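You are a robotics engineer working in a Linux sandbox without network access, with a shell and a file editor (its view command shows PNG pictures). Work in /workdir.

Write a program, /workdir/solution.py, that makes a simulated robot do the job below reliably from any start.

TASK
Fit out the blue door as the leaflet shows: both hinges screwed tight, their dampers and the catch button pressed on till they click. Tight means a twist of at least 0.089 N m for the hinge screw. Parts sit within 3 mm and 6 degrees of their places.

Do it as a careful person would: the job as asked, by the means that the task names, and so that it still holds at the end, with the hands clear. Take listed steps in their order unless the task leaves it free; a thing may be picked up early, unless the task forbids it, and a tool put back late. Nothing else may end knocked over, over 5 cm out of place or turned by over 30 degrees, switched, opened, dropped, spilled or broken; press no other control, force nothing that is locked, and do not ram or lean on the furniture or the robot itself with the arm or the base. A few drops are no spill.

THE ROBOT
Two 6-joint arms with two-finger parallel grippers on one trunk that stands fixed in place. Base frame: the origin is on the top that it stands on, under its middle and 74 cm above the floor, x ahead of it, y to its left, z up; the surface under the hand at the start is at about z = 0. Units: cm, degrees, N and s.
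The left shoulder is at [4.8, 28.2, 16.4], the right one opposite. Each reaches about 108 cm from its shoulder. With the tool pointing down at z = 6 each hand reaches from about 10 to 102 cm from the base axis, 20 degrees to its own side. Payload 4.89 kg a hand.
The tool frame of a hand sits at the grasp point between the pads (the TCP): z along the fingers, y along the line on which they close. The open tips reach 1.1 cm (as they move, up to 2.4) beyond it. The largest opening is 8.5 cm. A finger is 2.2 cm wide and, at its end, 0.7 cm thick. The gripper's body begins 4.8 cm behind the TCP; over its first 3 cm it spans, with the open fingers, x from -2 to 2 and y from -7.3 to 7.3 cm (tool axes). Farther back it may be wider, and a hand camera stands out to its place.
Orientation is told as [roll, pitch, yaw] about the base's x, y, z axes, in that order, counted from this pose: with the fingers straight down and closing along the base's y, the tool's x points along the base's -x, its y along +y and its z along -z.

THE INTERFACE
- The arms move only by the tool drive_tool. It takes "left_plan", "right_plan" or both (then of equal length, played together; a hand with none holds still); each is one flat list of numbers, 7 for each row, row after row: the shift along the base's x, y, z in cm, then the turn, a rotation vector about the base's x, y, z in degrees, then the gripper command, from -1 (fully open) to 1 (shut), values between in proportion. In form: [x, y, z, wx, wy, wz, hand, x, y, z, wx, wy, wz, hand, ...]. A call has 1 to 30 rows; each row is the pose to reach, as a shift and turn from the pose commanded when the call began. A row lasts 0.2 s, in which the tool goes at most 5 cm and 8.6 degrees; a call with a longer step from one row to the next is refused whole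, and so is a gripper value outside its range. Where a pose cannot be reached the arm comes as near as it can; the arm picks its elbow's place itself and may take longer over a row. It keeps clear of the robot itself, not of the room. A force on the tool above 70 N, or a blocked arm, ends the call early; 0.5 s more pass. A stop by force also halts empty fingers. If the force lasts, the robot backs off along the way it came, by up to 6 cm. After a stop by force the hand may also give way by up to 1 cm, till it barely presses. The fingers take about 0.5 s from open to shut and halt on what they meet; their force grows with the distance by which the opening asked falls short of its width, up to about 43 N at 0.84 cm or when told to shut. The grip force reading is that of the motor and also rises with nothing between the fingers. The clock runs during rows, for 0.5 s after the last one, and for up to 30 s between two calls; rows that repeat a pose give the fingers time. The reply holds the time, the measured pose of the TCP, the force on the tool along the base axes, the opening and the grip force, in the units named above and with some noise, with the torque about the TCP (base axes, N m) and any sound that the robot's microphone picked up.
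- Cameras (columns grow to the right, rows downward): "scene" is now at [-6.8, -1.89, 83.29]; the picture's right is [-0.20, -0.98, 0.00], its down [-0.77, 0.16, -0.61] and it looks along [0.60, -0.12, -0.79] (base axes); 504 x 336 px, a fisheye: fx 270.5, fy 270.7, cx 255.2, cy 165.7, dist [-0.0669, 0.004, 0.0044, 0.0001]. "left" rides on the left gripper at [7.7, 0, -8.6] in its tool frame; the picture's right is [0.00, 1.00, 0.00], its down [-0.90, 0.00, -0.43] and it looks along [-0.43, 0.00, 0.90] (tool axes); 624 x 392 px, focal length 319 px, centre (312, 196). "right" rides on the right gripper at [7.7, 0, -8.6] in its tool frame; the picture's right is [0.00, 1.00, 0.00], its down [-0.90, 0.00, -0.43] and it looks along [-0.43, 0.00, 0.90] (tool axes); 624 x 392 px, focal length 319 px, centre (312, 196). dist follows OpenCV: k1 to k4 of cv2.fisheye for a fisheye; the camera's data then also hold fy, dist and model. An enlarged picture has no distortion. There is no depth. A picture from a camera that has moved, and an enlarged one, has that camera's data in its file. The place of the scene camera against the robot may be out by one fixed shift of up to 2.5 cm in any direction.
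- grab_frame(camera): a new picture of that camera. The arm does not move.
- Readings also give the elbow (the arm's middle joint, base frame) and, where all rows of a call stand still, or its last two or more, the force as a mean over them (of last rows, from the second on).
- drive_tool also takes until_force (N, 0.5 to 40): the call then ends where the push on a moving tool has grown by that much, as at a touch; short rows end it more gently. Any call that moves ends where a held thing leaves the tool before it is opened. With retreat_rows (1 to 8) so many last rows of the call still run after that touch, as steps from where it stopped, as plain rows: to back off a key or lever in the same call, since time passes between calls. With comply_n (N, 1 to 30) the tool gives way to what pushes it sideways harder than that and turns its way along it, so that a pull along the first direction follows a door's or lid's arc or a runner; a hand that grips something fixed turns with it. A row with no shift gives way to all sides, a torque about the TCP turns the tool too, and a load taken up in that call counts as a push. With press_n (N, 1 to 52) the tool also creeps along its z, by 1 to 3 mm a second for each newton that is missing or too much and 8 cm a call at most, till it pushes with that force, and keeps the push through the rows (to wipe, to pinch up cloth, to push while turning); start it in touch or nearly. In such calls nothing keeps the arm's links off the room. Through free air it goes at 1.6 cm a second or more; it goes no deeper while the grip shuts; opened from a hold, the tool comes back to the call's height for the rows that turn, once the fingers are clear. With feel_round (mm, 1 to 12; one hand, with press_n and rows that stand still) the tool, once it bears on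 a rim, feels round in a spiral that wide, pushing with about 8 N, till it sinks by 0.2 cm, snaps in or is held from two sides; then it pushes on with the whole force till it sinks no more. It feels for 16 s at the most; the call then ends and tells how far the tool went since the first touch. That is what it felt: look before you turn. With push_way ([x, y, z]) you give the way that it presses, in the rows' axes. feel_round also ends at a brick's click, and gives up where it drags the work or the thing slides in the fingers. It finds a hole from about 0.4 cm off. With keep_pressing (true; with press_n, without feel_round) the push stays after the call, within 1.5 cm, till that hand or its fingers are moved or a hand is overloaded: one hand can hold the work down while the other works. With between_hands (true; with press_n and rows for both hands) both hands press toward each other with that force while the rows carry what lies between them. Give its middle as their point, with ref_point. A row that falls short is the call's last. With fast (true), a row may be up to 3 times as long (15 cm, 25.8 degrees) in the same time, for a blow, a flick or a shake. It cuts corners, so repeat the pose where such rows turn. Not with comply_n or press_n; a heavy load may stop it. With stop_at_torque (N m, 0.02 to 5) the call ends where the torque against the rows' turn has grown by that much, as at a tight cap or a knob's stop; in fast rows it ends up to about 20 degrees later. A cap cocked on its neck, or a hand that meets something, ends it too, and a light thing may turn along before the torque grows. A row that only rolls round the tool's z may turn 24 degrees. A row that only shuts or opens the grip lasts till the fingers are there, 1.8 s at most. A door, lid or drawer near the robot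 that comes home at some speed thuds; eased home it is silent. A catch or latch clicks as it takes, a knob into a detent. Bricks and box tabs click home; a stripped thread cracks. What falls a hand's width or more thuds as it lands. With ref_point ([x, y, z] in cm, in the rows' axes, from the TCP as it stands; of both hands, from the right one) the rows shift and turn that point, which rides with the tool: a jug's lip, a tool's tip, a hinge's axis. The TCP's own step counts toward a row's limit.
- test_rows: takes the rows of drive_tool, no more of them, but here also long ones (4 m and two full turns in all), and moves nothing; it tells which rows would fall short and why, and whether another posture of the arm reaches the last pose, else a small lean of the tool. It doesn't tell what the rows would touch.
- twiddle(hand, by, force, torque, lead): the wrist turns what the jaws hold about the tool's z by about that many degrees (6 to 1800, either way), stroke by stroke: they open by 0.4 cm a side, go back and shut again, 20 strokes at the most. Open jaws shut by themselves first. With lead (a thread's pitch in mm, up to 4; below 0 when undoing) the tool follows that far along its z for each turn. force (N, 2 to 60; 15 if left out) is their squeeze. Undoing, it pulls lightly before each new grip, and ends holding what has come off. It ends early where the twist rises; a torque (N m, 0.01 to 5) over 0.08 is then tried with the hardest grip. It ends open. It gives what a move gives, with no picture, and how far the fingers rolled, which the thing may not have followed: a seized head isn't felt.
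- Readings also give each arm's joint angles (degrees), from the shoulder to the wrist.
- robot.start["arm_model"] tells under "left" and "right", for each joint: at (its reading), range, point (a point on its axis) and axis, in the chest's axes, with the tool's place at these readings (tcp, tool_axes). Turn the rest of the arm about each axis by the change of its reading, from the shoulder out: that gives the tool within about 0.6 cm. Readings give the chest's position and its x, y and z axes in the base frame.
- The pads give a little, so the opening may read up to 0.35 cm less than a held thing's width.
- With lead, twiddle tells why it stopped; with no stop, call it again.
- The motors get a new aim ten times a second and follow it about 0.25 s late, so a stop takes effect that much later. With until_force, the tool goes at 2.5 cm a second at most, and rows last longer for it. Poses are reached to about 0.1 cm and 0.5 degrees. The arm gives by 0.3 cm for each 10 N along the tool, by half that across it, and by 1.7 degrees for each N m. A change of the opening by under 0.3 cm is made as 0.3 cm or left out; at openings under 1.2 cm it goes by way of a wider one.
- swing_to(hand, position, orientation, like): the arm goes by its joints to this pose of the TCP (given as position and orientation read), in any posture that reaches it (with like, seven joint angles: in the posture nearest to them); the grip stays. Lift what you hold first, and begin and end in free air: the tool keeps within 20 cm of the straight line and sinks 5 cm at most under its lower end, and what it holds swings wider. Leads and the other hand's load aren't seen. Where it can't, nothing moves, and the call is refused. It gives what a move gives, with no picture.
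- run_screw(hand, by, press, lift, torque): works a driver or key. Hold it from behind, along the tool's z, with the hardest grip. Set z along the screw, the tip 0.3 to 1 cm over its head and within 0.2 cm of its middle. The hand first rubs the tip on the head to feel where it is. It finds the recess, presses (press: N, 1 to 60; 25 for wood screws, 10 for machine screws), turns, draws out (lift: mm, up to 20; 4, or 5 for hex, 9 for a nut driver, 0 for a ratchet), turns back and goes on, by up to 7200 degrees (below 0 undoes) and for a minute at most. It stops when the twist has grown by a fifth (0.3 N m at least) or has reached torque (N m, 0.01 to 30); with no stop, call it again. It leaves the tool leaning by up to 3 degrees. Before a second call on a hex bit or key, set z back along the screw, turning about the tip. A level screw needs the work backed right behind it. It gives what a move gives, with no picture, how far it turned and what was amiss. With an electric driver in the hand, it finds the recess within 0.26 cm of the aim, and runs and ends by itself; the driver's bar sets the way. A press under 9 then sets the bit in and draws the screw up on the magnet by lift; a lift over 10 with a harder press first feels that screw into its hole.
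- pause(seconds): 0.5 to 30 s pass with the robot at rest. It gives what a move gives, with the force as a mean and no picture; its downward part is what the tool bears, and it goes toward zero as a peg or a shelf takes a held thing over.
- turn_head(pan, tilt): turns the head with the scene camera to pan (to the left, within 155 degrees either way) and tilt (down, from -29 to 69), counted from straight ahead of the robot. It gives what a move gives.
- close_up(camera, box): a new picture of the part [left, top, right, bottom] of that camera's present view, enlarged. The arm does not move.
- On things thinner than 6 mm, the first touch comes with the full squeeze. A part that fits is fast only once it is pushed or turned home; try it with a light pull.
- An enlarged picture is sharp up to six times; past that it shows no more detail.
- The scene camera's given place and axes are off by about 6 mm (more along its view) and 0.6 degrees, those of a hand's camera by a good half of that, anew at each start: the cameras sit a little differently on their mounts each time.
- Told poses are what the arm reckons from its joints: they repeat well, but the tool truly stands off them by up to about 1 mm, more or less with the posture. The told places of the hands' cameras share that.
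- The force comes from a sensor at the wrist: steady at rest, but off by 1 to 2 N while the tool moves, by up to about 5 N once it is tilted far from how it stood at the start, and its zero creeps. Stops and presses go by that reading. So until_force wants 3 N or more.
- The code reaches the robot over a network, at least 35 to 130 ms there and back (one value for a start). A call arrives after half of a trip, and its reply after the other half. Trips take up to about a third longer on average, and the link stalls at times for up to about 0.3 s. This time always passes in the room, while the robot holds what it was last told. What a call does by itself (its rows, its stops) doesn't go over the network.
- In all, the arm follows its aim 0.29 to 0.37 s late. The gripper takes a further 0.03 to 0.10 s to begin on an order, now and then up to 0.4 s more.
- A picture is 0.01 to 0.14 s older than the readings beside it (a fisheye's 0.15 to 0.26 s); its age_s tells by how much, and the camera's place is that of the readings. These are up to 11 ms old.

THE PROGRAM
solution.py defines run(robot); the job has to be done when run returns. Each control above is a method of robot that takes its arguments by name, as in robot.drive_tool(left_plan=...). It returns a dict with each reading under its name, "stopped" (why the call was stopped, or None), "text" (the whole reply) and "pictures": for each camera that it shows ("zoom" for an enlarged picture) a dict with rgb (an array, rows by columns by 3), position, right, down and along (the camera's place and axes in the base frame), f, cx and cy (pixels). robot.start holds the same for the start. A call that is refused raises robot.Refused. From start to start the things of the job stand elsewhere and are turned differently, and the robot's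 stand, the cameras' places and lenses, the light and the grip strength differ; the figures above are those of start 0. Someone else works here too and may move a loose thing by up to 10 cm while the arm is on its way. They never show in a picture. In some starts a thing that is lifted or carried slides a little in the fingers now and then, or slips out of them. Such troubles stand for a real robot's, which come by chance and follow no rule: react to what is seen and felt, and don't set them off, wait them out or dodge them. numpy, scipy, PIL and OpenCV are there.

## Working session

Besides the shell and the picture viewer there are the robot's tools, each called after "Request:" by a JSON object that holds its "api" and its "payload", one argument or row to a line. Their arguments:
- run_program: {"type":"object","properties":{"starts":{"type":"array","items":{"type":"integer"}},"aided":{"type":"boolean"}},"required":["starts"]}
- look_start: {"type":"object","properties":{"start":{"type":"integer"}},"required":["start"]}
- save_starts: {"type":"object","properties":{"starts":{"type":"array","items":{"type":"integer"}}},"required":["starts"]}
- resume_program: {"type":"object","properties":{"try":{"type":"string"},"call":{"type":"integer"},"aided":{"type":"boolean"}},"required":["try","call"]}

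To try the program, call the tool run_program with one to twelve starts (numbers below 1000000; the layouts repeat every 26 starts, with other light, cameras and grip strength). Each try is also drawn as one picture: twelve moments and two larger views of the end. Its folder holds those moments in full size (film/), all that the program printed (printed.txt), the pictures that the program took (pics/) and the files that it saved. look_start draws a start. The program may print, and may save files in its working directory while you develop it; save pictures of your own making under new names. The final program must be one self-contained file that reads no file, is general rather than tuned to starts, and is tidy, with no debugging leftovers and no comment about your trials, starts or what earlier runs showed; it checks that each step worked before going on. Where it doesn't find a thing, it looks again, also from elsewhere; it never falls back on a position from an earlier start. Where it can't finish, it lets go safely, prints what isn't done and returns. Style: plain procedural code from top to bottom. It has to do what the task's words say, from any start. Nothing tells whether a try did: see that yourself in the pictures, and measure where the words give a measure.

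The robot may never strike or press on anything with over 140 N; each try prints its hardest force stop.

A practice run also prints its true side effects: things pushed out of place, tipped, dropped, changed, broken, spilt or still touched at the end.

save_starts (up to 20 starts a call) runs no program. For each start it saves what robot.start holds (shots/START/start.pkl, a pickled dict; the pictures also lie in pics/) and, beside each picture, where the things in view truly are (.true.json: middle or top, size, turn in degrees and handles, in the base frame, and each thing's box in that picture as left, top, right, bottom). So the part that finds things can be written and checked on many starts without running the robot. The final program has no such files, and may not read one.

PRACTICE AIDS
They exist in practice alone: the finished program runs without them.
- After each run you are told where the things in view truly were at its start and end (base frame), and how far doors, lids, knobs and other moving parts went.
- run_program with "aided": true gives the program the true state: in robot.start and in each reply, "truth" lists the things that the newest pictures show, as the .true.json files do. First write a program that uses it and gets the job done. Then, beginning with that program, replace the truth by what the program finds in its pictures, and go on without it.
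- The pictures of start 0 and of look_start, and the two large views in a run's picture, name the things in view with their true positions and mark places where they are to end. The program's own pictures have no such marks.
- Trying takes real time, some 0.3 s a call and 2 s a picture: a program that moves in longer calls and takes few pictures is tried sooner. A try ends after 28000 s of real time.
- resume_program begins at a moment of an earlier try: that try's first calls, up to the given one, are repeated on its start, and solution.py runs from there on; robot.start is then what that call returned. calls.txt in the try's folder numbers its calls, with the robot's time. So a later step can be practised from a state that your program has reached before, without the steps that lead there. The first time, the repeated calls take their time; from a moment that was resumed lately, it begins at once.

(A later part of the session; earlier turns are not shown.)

View /workdir/runs/027_start1/film.png

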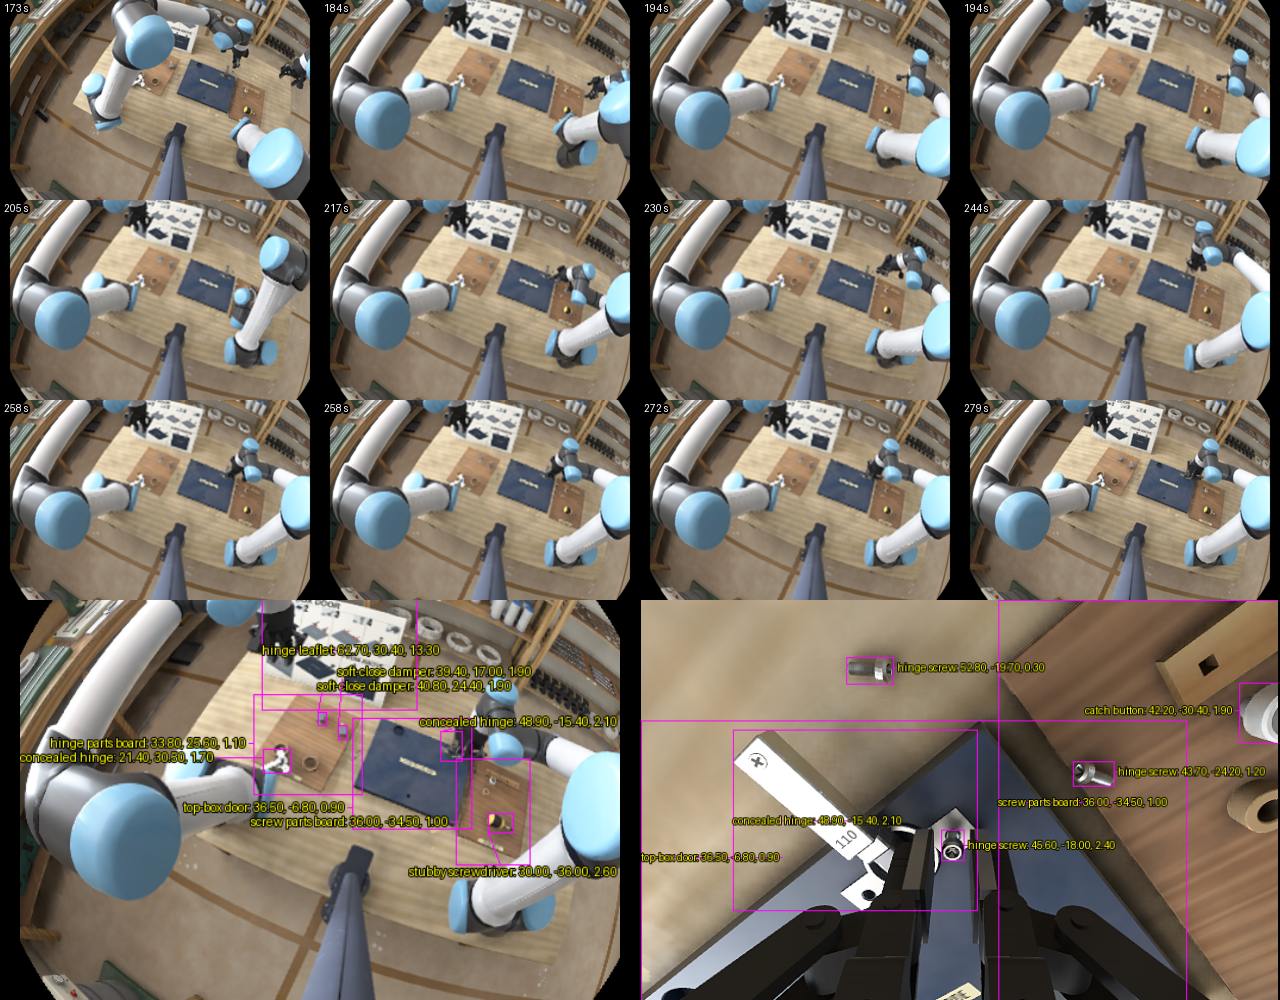

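```bash
cd /workdir/dev; python3 - <<'EOF'
import cv2,numpy as np
im=cv2.imread('../runs/004_start0/leaf7.png')[::-1,::-1]
im=cv2.resize(np.clip(im*1.5,0,255).astype(np.uint8)[80:260,130:290],None,fx=6,fy=6,interpolation=cv2.INTER_CUBIC)
im2=cv2.imread('../runs/004_start0/leaf7.png')[::-1,::-1]
im2=cv2.resize(np.clip(im2*1.5,0,255).astype(np.uint8)[80:260,380:540],None,fx=6,fy=6,interpolation=cv2.INTER_CUBIC)
cv2.imwrite('/tmp/a.png',np.hstack([im,im2]))
EOF
```

```text
(no output)
```

View /tmp/a.png

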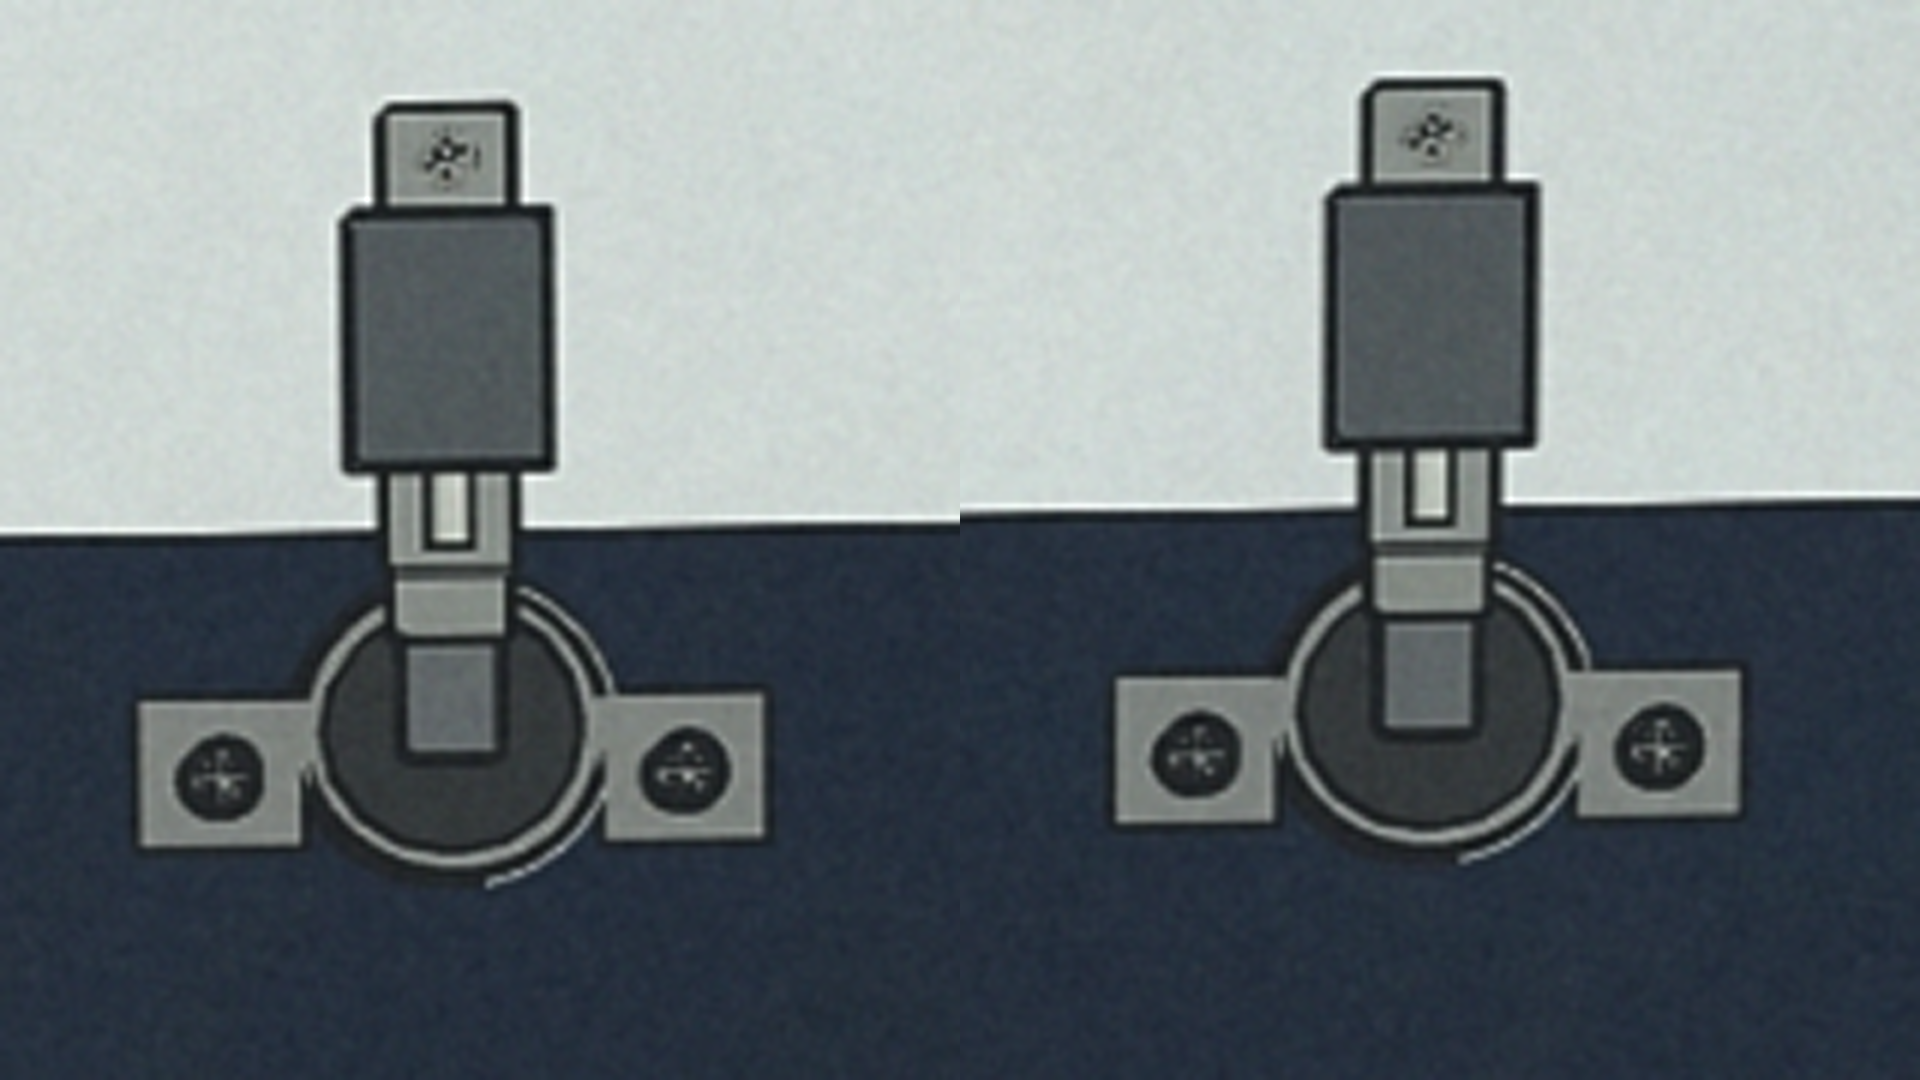

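```bash
cd /workdir; ls; ls dev; wc -l dev/*.py
```

```text
data
dev
pics
runs
shots
solution.py
start0
arm.py
calib1.py
calib2.py
calib3.py
calib4.py
cals.pkl
dbg.py
devhooks.py
e1.py
e10.py
e11.py
e12.py
e2.py
e3.py
e4.py
e5.py
e6.py
e7.py
e8.py
e9.py
lib0.py
m2.py
m3.py
m_hinge.py
meas.py
models.py
mont.py
s1.py
show.py
t.py
vis.py
work0.py
  171 dev/arm.py
   33 dev/calib1.py
   22 dev/calib2.py
   48 dev/calib3.py
   42 dev/calib4.py
   28 dev/dbg.py
   24 dev/devhooks.py
   25 dev/e1.py
   20 dev/e10.py
   33 dev/e11.py
   18 dev/e12.py
   27 dev/e2.py
   30 dev/e3.py
   45 dev/e4.py
   31 dev/e5.py
   27 dev/e6.py
   36 dev/e7.py
   22 dev/e8.py
   19 dev/e9.py
   47 dev/lib0.py
    7 dev/m2.py
   39 dev/m3.py
   17 dev/m_hinge.py
   22 dev/meas.py
   28 dev/models.py
   15 dev/mont.py
    5 dev/s1.py
    9 dev/show.py
   16 dev/t.py
  225 dev/vis.py
   52 dev/work0.py
 1183 total
```

```bash
cd /workdir/dev; cat vis.py models.py
```

```text
import cv2
import numpy as np
from scipy import ndimage
from scipy.optimize import least_squares
from scipy.spatial import ConvexHull
from scipy.spatial.transform import Rotation

X, Y, Z = np.eye(3)

# ---------------------------------------------------------------- geometry

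def unit(v):
    v = np.asarray(v, float)
    return v / np.linalg.norm(v)


def turn(vector):
    """Rotation matrix of a rotation vector in degrees."""
    return cv2.Rodrigues(np.radians(np.asarray(vector, float)))[0]


def turn_vector(R):
    return Rotation.from_matrix(R).as_rotvec(degrees=True)


def angle(a, b):
    return np.degrees(np.arccos(np.clip(unit(a) @ unit(b), -1, 1)))


def pose(R=np.eye(3), p=(0, 0, 0)):
    T = np.eye(4)
    T[:3, :3], T[:3, 3] = R, p
    return T


def shift(p):
    return pose(p=p)


def spin(vector):
    return pose(turn(vector))


def inverse(T):
    return pose(T[:3, :3].T, -T[:3, :3].T @ T[:3, 3])


def apply(T, points):
    return np.asarray(points, float) @ T[:3, :3].T + T[:3, 3]


def nudge(x):
    """Pose of six numbers: a shift in cm and a rotation vector in degrees."""
    return pose(turn(x[3:6]), x[:3])

# ---------------------------------------------------------------- shapes

def circle(radius, z, x=0.0, y=0.0, n=32):
    a = np.arange(n) * 2 * np.pi / n
    return np.c_[x + radius * np.cos(a), y + radius * np.sin(a), np.full(n, z)]


def lathe(*rings, x=0.0, y=0.0):
    return np.vstack([circle(r, z, x, y) for r, z in rings])


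def block(xs, ys, zs, rounding=0.0):
    r = rounding
    corners = np.array([[x, y, z] for x in (xs[0] + r, xs[1] - r) for y in (ys[0] + r, ys[1] - r) for z in (zs[0] + r, zs[1] - r)])
    if not r:
        return corners
    ways = np.array([unit(w) for w in np.ndindex(3, 3, 3) if max(w) == 2])
    middle = corners.mean(0)
    return np.vstack([c + r * ways * np.sign(c - middle) for c in corners])


def solid(points):
    return {"points": points, "planes": np.unique(ConvexHull(points).equations.round(5), axis=0)}


def shape(solids, rims=(), holes=(), sunk=0.1):
    """Convex solids give the outline; rims and holes are closed edges that face the z axis, up to sunk deep."""
    return {"solids": [solid(s) for s in solids], "loops": [(l, 0) for l in rims] + [(l, 1) for l in holes], "sunk": sunk}


def hidden(planes, eye, points, slack):
    """Whether a convex solid, shrunk by slack, lies between the eye and each point."""
    a = planes[:, :3] @ eye + planes[:, 3] + slack
    b = (points - eye) @ planes[:, :3].T
    with np.errstate(divide="ignore", invalid="ignore"):
        t = -a / b
    enter = np.where(b < 0, t, 0).max(1)
    leave = np.where(b >= 0, t, 1).min(1)
    return enter < np.minimum(leave, 1)

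# ---------------------------------------------------------------- pictures

def tones(rgb):
    """Log brightness, warmth (red over blue) and tint (green) of a picture."""
    l = np.log(rgb.astype(np.float32) + 12)
    return np.dstack([l.mean(2), l[..., 0] - l[..., 2], l[..., 1] - (l[..., 0] + l[..., 2]) / 2])


def slopes(view, level):
    if level not in view["slopes"]:
        image = view["tones"] * np.float32([1, 2, 2])
        for _ in range(level):
            image = cv2.pyrDown(image)
        image = cv2.GaussianBlur(image, (0, 0), 0.8)
        image[..., 1:] = cv2.GaussianBlur(image[..., 1:], (0, 0), 0.7)
        view["slopes"][level] = [cv2.Sobel(image, cv2.CV_32F, *d, scale=0.125) for d in ((1, 0), (0, 1))]
    return view["slopes"][level]


def pixels(view, points):
    """Pixels of points given in the camera's frame."""
    return points[..., :2] / points[..., 2:] * view["f"] + view["centre"]


def project(view, points):
    return pixels(view, apply(inverse(view["camera"]), points))


def sample(image, uv):
    uv = uv.astype(np.float32)
    return cv2.remap(image, uv[..., 0], uv[..., 1], cv2.INTER_LINEAR, borderMode=cv2.BORDER_REPLICATE)


def contour(model, T, view, step):
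    """Visible edge points of a model at T in the camera's frame, with outward normals in the picture."""
    eye = inverse(T)[:3, 3]
    loops = []
    for s in model["solids"]:
        order = cv2.convexHull(pixels(view, apply(T, s["points"])).astype(np.float32), returnPoints=False)[:, 0]
        loops.append((s["points"][order], 0, 0.012))
    loops += [(l, dark, model["sunk"]) for l, dark in model["loops"] if eye[2] - l[0, 2] > 0.3 * np.linalg.norm(eye - l[0])]
    points, normals, darks, slacks = [], [], [], []
    for loop, dark, slack in loops:
        uv = pixels(view, apply(T, loop))
        d = np.roll(uv, -1, 0) - uv
        length = np.linalg.norm(d, axis=1) + 1e-9
        ends = np.cumsum(length)
        n = max(10, int(ends[-1] * np.linalg.norm(eye - loop[0]) / view["f"] / step))
        s = (np.arange(n) + 0.5) * ends[-1] / n
        i = np.searchsorted(ends, s)
        part = (1 - (ends[i] - s) / length[i])[:, None]
        points.append(loop[i] * (1 - part) + np.roll(loop, -1, 0)[i] * part)
        way = np.sign(np.sum(uv[:, 0] * d[:, 1] - uv[:, 1] * d[:, 0]))
        normals.append(way * np.c_[d[i, 1], -d[i, 0]] / length[i, None])
        darks.append(np.full(n, dark))
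        slacks.append(np.full(n, slack))
    points, normals, darks, slacks = (np.concatenate(a) for a in (points, normals, darks, slacks))
    seen = apply(T, points)
    uv = pixels(view, seen)
    keep = (seen[:, 2] > 1) & (uv > 4).all(1) & (uv < np.array(view["tones"].shape[1::-1]) - 5).all(1)
    for s in model["solids"]:
        keep &= ~hidden(s["planes"], eye, points, slacks[:, None])
    for planes in view.get("screens", ()):
        keep &= ~hidden(planes, np.zeros(3), seen, 0.0)
    return points[keep], normals[keep], darks[keep]


def edge_strength(view, uv, normals, darks, reach, n):
    """Contrast across lines of 2n+1 samples that run reach pixels either way along the normals."""
    level = int(np.clip(np.round(np.log2(reach / n)), 0, 3))
    line = uv[:, None] + normals[:, None] * (np.arange(-n, n + 1) * reach / n)[None, :, None]
    gx, gy = (sample(g, line / 2 ** level) for g in slopes(view, level))
    nx, ny = normals[:, 0, None, None], normals[:, 1, None, None]
    across, along = gx * nx + gy * ny, gy * nx - gx * ny
    strength = np.linalg.norm(across, axis=2) - 0.6 * np.linalg.norm(along, axis=2)
    strength[(darks[:, None] > 0) & (across[..., 0] < 0)] = 0
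    return np.maximum(strength, 0)


def find_edges(view, uv, normals, darks, reach):
    """The four clearest edges on each line: their offsets in pixels, and weights from 0 to 1."""
    n = int(np.clip(reach * 1.3, 4, 14))
    s = edge_strength(view, uv, normals, darks, reach, n)
    before, here, after = s[:, :-2], s[:, 1:-1], s[:, 2:]
    peak = np.where((here > before) & (here >= after), here, 0)
    offset = np.arange(1 - n, n) + 0.5 * (before - after) / np.minimum(before - 2 * here + after, -1e-6)
    best = np.argsort(-peak, axis=1)[:, :4]
    peak = np.take_along_axis(peak, best, 1)
    weight = peak ** 2 / (peak ** 2 + 0.03 ** 2) * np.sqrt(peak / (peak[:, :1] + 1e-6))
    return np.take_along_axis(np.clip(offset, -n, n), best, 1) * reach / n, weight


def align(sights, spread, reaches, step=0.12, x=None):
    """Find the numbers x that lay models on the edges in the pictures.

    A sight is a model, a view and a function of x and the view that gives the model's pose in
    the camera's frame. spread is the doubt about each number, and reaches tell how far (cm)
    edges are sought, pass by pass. Returns x and the share of the outlines that lies on an edge.
    """
    spread = np.asarray(spread, float)
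    x = np.zeros(len(spread)) if x is None else x.copy()
    share = 0.0
    for reach in reaches:
        slope, offsets, weights = [], [], []
        for model, view, place in sights:
            T = place(x, view)
            points, normals, darks = contour(model, T, view, max(step, reach / 2))
            if not len(points):
                continue
            seen = apply(T, points)
            uv = pixels(view, seen)
            scale = np.median(seen[:, 2]) / view["f"]
            offset, weight = find_edges(view, uv, normals, darks, max(reach / scale, 2.5))
            moved = [pixels(view, apply(place(x + d, view), points)) - uv for d in np.eye(len(x)) * 1e-3]
            slope.append(np.einsum("kij,ij->ik", np.array(moved), normals) * scale / 1e-3)
            offsets.append(offset * scale)
            weights.append(weight)
        if not slope:
            return x, 0.0
        J, offsets, weights = np.vstack(slope), np.vstack(offsets), np.vstack(weights)
        dx = np.zeros(len(x))
        for width in reach * np.array([0.6, 0.5, 0.4, 0.33, 0.27, 0.22]):
            near = weights * np.exp(-0.5 * ((offsets - (J @ dx)[:, None]) / width) ** 2)
            w = near / (near.sum(1, keepdims=True) + 0.15)
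            trust = 0.1 / width ** 2
            H = trust * J.T @ (J * w.sum(1)[:, None]) + np.diag(spread ** -2)
            dx = np.linalg.solve(H, trust * J.T @ (w * offsets).sum(1) - x / spread ** 2)
        x += dx
        share = near.max(1).mean()
    return x, share

# ---------------------------------------------------------------- the parts, in cm

# The door's frame lies in the middle of its top, with x toward the edge that takes the hinges.
CUPS = [np.array([9.75, y, 0.0]) for y in (8.5, -8.5)]
FLANGE_HOLES = [np.array([-0.55, y, 0.0]) for y in (2.6, -2.6)]
BUTTON_HOLE = np.array([-9.2, 0.0, 0.0])
DOOR_TOP, BOARD_TOP = 1.8, 0.9
DOOR = shape([block((-12, 12), (-14.9, 14.9), (-DOOR_TOP, 0))],
             holes=[circle(1.755, -0.09, *c[:2]) for c in CUPS] + [circle(0.51, -0.06, *BUTTON_HOLE[:2])]
             + [circle(0.21, -0.09, *(c + h)[:2]) for c in CUPS for h in FLANGE_HOLES], sunk=0.2)

# The hinge's frame lies in the cup's middle, level with the underside of the flanges, with x along the arm.
HINGE = shape([lathe((1.62, -1.15), (1.72, -1.05), (1.72, 0.2)),
               block((-1.4, 0.4), (1.66, 3.55), (0, 0.21)), block((-1.4, 0.4), (-3.55, -1.66), (0, 0.21)),
               block((-0.4, 1.1), (-0.555, 0.555), (-0.3, 0.92), 0.18), block((1.06, 1.9), (-0.665, 0.665), (0.25, 1.22), 0.15),
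               block((1.83, 7.18), (-0.7, 0.7), (0.64, 1.66), 0.06)],
              rims=[circle(1.49, 0.2), circle(0.305, 1.68, 6.6)] + [circle(r, z, *h[:2]) for h in FLANGE_HOLES for r, z in ((0.35, 0.21), (0.28, 0.13))],
              sunk=0.1)

# The damper stands on z = 0 with its plunger toward -x.
DAMPER = shape([block((-1.5, 1.5), (-1.15, 1.15), (0.78, 1.9), 0.2),
                apply(spin(-90 * Y), lathe((0.25, 1.4), (0.25, 2.41))) + 1.35 * Z,
                block((-1.5, 1.5), (0.76, 1.15), (0, 0.8), 0.06), block((-1.5, 1.5), (-1.15, -0.76), (0, 0.8), 0.06)])

# The frames of the screw and the button lie under their heads, with z away from the shank.
SCREW = shape([lathe((0.44, 0), (0.44, 0.32), (0.38, 0.4), (0.28, 0.44)), lathe((0.18, -1.2), (0.245, -1.13), (0.245, 0))])
BUTTON = shape([lathe((1.0, 0), (1.0, 0.81), (0.91, 0.9)), lathe((0.41, -1.0), (0.49, -0.92), (0.49, 0))], rims=[circle(0.755, 0.96)])
```

```bash
cd /workdir/dev; cat arm.py devhooks.py work0.py s1.py
```

```text
# ---------------------------------------------------------------- the arms

DOWN = np.diag([-1.0, 1.0, -1.0])
MOUNT = pose(np.array([[0, 1, 0], [-0.9027, 0, -0.4303], [-0.4303, 0, 0.9027]]).T, [7.67, 0, -8.62])
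WIDEST = 8.5
OTHER = {"left": "right", "right": "left"}
state = {}


def call(name, **arguments):
    reply = getattr(state["robot"], name)(**arguments)
    if "left_position" in reply:
        state["reply"] = reply
    return reply


def reading(hand, name):
    return np.array(state["reply"][f"{hand}_{name}"], float)


def tool(hand):
    R = Rotation.from_euler("xyz", reading(hand, "orientation"), degrees=True).as_matrix()
    return pose(R @ DOWN, reading(hand, "position"))


def tip_length(opening):
    """How far the fingertips reach beyond the tool point."""
    return np.sqrt(5.749 ** 2 - (opening / 2 - 0.57) ** 2) - 3.3


def facing(yaw, pitch=0.0, roll=0.0):
    """The hand pointing down, turned about the vertical; pitch lifts the camera's side."""
    return turn(yaw * Z) @ turn(pitch * Y) @ turn(roll * X) @ DOWN


def lean_and_twist(R):
    """Split an orientation into a twist about the vertical and a lean that follows it."""
    axis = np.cross(-Z, R[:, 2])
    lean = axis * angle(-Z, R[:, 2]) / max(np.linalg.norm(axis), 1e-9)
    return lean, turn_vector(turn(-lean) @ R @ DOWN)[2]


def arm_pose(hand, joints):
    """Pose of the tool at these joint angles, with each joint's point and axis."""
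    model = state["robot"].start["arm_model"][hand]
    T = shift(state["robot"].start["chest position"])
    points, axes = [], []
    for i in (0, 1, 3, 4, 5, 6):
        point, axis = np.array(model["point"][i]), unit(model["axis"][i])
        points.append(apply(T, point))
        axes.append(T[:3, :3] @ axis)
        R = turn(axis * (joints[i] - model["at"][i]))
        T = T @ pose(R, point - R @ point)
    return T @ pose(np.array(model["tool_axes"]).T, model["tcp"]), np.array(points), np.array(axes)


def solve_joints(hand, T, joints):
    """Joint angles near the given ones that put the tool at T; None if there are none."""
    joints = joints.copy()
    for _ in range(30):
        now, points, axes = arm_pose(hand, joints)
        miss = np.r_[T[:3, 3] - now[:3, 3], 20 * np.radians(turn_vector(T[:3, :3] @ now[:3, :3].T))]
        if np.linalg.norm(miss) < 0.1:
            return joints
        J = np.c_[np.cross(axes, now[:3, 3] - points), 20 * axes].T
        move = np.degrees(np.linalg.solve(J.T @ J + np.eye(6), J.T @ miss))
        joints[[0, 1, 3, 4, 5, 6]] += move / max(1, np.abs(move).max() / 20)
    return None


def way_between(hand, A, B, joints, pace=1.0):
    """Poses from A to B, a row apart, twisting the way round that the wrist allows, and the joints at B."""
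    (lean_a, twist_a), (lean_b, twist_b) = lean_and_twist(A[:3, :3]), lean_and_twist(B[:3, :3])
    limits = np.array(state["robot"].start["arm_model"][hand]["range"])
    short = (twist_b - twist_a + 180) % 360 - 180
    for twist in (short, short - 360 * np.sign(short)):
        n = int(max(np.linalg.norm(B[:3, 3] - A[:3, 3]) / 4, (np.linalg.norm(lean_b - lean_a) + abs(twist)) / 8) / pace) + 1
        poses = [pose(turn(lean_a + s * (lean_b - lean_a)) @ turn((twist_a + s * twist) * Z) @ DOWN,
                      A[:3, 3] + s * (B[:3, 3] - A[:3, 3])) for s in np.arange(1, n + 1) / n]
        q = joints
        for T in poses[::-1][::max(3, n // 8)][::-1]:
            q = solve_joints(hand, T, q)
            if q is None or (q[:6] < limits[:6, 0]).any() or (q[:6] > limits[:6, 1]).any():
                break
        else:
            if abs(q[6]) < limits[6, 1] - 2:
                return poses, q
    return None, None


def rows(start, poses, opening):
    plan = []
    for T in poses:
        plan += [*(T[:3, 3] - start[:3, 3]), *turn_vector(T[:3, :3] @ start[:3, :3].T), 1 - 2 * opening / WIDEST]
    return [float(v) for v in plan]


def play(hand, poses, **options):
    """Drive through the poses. Rows count from the pose last commanded, which a stop or a push leaves unknown."""
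    reply = call("drive_tool", **{hand + "_plan": rows(state["aim"][hand], poses, state["opening"][hand])}, **options)
    state["aim"][hand] = tool(hand) if reply["stopped"] or "press_n" in options else poses[-1]
    return reply


def miss(hand, T):
    now = tool(hand)
    return np.linalg.norm(T[:3, 3] - now[:3, 3]), np.linalg.norm(turn_vector(T[:3, :3] @ now[:3, :3].T))


def move(hand, T, pace=1.0, exact=False):
    """Go straight to T. Tells whether the tool got there."""
    poses, _ = way_between(hand, state["aim"][hand], T, reading(hand, "joint angles"), pace)
    if poses is None:
        return False
    poses += [T] * 2
    parts = -(-len(poses) // 20)
    for part in np.array_split(np.array(poses), parts):
        if play(hand, part)["stopped"]:
            return False
    for _ in range(2):
        far, askew = miss(hand, T)
        if far < (0.07 if exact else 0.15) and askew < 0.6:
            break
        state["aim"][hand] = tool(hand)
        if far > 1.5 or askew > 4:
            return False
        play(hand, [T] * 2)
    far, askew = miss(hand, T)
    return far < 0.3 and askew < 1.5


def set_fingers(hand, opening):
    state["opening"][hand] = float(np.clip(opening, 0, WIDEST))
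    play(hand, [state["aim"][hand]] * 3)
    return float(reading(hand, "width"))

# ---------------------------------------------------------------- the cameras

def camera(hand, T=None):
    return (tool(hand) if T is None else T) @ state["mount"][hand]


def snap(hand, box=None):
    """A picture from a hand's camera, whole or enlarged."""
    if box is None:
        picture = call("grab_frame", camera=hand)["pictures"][hand]
    else:
        picture = call("close_up", camera=hand, box=[int(round(b)) for b in box])["pictures"]["zoom"]
    view = {"hand": hand, "tool": tool(hand), "camera": camera(hand), "f": picture["f"], "rgb": picture["rgb"],
            "centre": np.array([picture["cx"], picture["cy"]]) - 0.5, "tones": tones(picture["rgb"]), "slopes": {},
            "opening": float(reading(hand, "width"))}
    record(view)  # DEV
    return view


def snap_at(hand, point, radius):
    """An enlarged picture that shows radius cm around a point."""
    lens = state["lens"][hand]
    size = np.array(lens["rgb"].shape[1::-1])
    seen = apply(inverse(camera(hand)), point)
    half = size / size[1] * np.clip(lens["f"] * radius / seen[2], size[1] / 12, size[1] / 2)
    middle = np.clip(seen[:2] / seen[2] * lens["f"] + [lens["cx"], lens["cy"]], half, size - half)
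    return snap(hand, np.r_[middle - half, middle + half])


def viewpoint(hand, point, R, distance, above=9.0):
    """The tool pose of orientation R whose camera sees the point so many degrees above its axis, away from the fingers."""
    mount = state["mount"][hand]
    ray = R @ mount[:3, :3] @ turn(above * X) @ Z
    return pose(R, point - distance * ray - R @ mount[:3, 3])
import pickle, time
def record(view):
    n = state["shots"] = state.get("shots", 0) + 1
    view["n"] = n
    d = {k: v for k, v in view.items() if k not in ("tones", "slopes", "screens", "rgb", "masks")}
    d["tag"] = state.get("tag", "")
    d["other"] = tool(OTHER[view["hand"]])
    d["other_opening"] = float(reading(OTHER[view["hand"]], "width"))
    d["jpg"] = cv2.imencode(".png", view["rgb"][..., ::-1])[1]
    pickle.dump(d, open("v%03d_%s.pkl" % (n, d["tag"]), "wb"))
def tag(t): state["tag"] = t
def brief(h, r=None):
    r = r or state["reply"]
    skip = ("right joints", "clock", "left_", "right_", "chest", "head pan", "left joints", "right joints")
    extra = [l for l in r["text"].split("\n") if not l.startswith(skip)]
    return "t=%.0f p=%s o=%s F=%s T=%s w=%s g=%s stop=%s %s" % (r["clock"], r[h + "_position"], r[h + "_orientation"], r.get(h + "_mean force", r[h + "_contact_force"]), r[h + "_torque"], r[h + "_width"], r[h + "_finger_force"], r["stopped"], extra)
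def begin0(robot):
    state.update(robot=robot, reply=robot.start, opening={h: WIDEST for h in OTHER}, mount={h: MOUNT for h in OTHER})
    state["aim"]={h:tool(h) for h in OTHER}; state["opening"]={h:(min(8.5,float(reading(h,"width"))) if reading(h,"finger_force")<5 else 0.0) for h in OTHER}
np.set_printoptions(suppress=True, linewidth=200, precision=3)
_b=begin0
def begin0(robot):
    _b(robot)
    state["lens"]={h:(robot.start["pictures"].get(h) or robot.grab_frame(camera=h)["pictures"][h]) for h in OTHER}

def go(hand, T, safe=12.0, exact=False):
    A = tool(hand)
    if np.linalg.norm(A[:2, 3] - T[:2, 3]) > 3 or miss(hand, T)[1] > 20:
        if A[2, 3] < safe:
            move(hand, pose(A[:3, :3], [*A[:2, 3], safe]))
        if T[2, 3] < safe and not move(hand, pose(T[:3, :3], [*T[:2, 3], safe])):
            return False
    return move(hand, T, exact=exact)


def calibrate(hand, D):
    views = []
    tag(hand + "cal")
    s = 1 if hand == "right" else -1
    for spot, R, distance in [(CUPS[0], facing(0, 12), 20), (CUPS[0], facing(85, 0), 17), (CUPS[0], facing(-85, 0), 17), (BUTTON_HOLE, facing(0, 20), 20),
                              (CUPS[1], facing(0, -15), 17), (CUPS[1], facing(-85, 15), 20), (CUPS[1], facing(85, -10), 17), (CUPS[hand == "left"], facing(140 * s, 0), 16)]:
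        P = apply(D, spot)
        if go(hand, viewpoint(hand, P, R, distance), safe=7):
            views.append(snap_at(hand, P, 2.8))
        else:
            print("cal view failed", hand, spot)
    go(hand, viewpoint(hand, D[:3, 3], facing(0, 15), 38))
    views.append(snap(hand))
    place = lambda x, v: inverse(v["tool"] @ MOUNT @ nudge(x[6:])) @ D @ nudge(x[:6])
    x, share = align([(DOOR, v, place) for v in views], [.5, .5, .03, .01, .01, 1.5, .5, .5, .5, .5, .5, .5], [1, .7, .5, .3, .2, .12, .08, .06], step=0.06)
    state["mount"][hand] = MOUNT @ nudge(x[6:])
    print("cal", hand, x, share)
    return D @ nudge(x[:6])


def fit(model, T, views, spread, reaches, step=0.08):
    x, share = align([(model, v, lambda x, v: inverse(v["camera"]) @ T @ nudge(x)) for v in views], spread, reaches, step)
    return T @ nudge(x), share


def locate(hand, model, T, radius, looks, spread, reaches, middle=(0, 0, 0)):
    P = apply(T, middle)
    views = []
    for yaw, pitch in looks:
        if go(hand, viewpoint(hand, P, facing(yaw, pitch), 20, 12), safe=9):
            views.append(snap_at(hand, P, radius))
    return fit(model, T, views, spread, reaches)


def truth(name, reply=None):
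    return [t for t in (reply or state["reply"]).get("truth", []) if name in t["name"]]


def tr(hand, name):
    r = call("grab_frame", camera=hand)
    return [(t["centre"], t["yaw"], t["tilt"]) for t in r["truth"] if name in t["name"]]
def begin1(robot):
    begin0(robot)
    state['mount']={'right':MOUNT@nudge(np.array([0.209,0.207,0.003,-0.085,0.396,-0.093])),'left':MOUNT@nudge(np.array([-0.08,0.175,-0.128,0.354,-0.087,0.153]))}
    return {'right':pose(turn(-0.209*Z),[36.499,-6.822,1.791]),'left':pose(turn(-0.182*Z),[36.498,-6.818,1.879])}
def say(h,*a): print(*a,brief(h))
```

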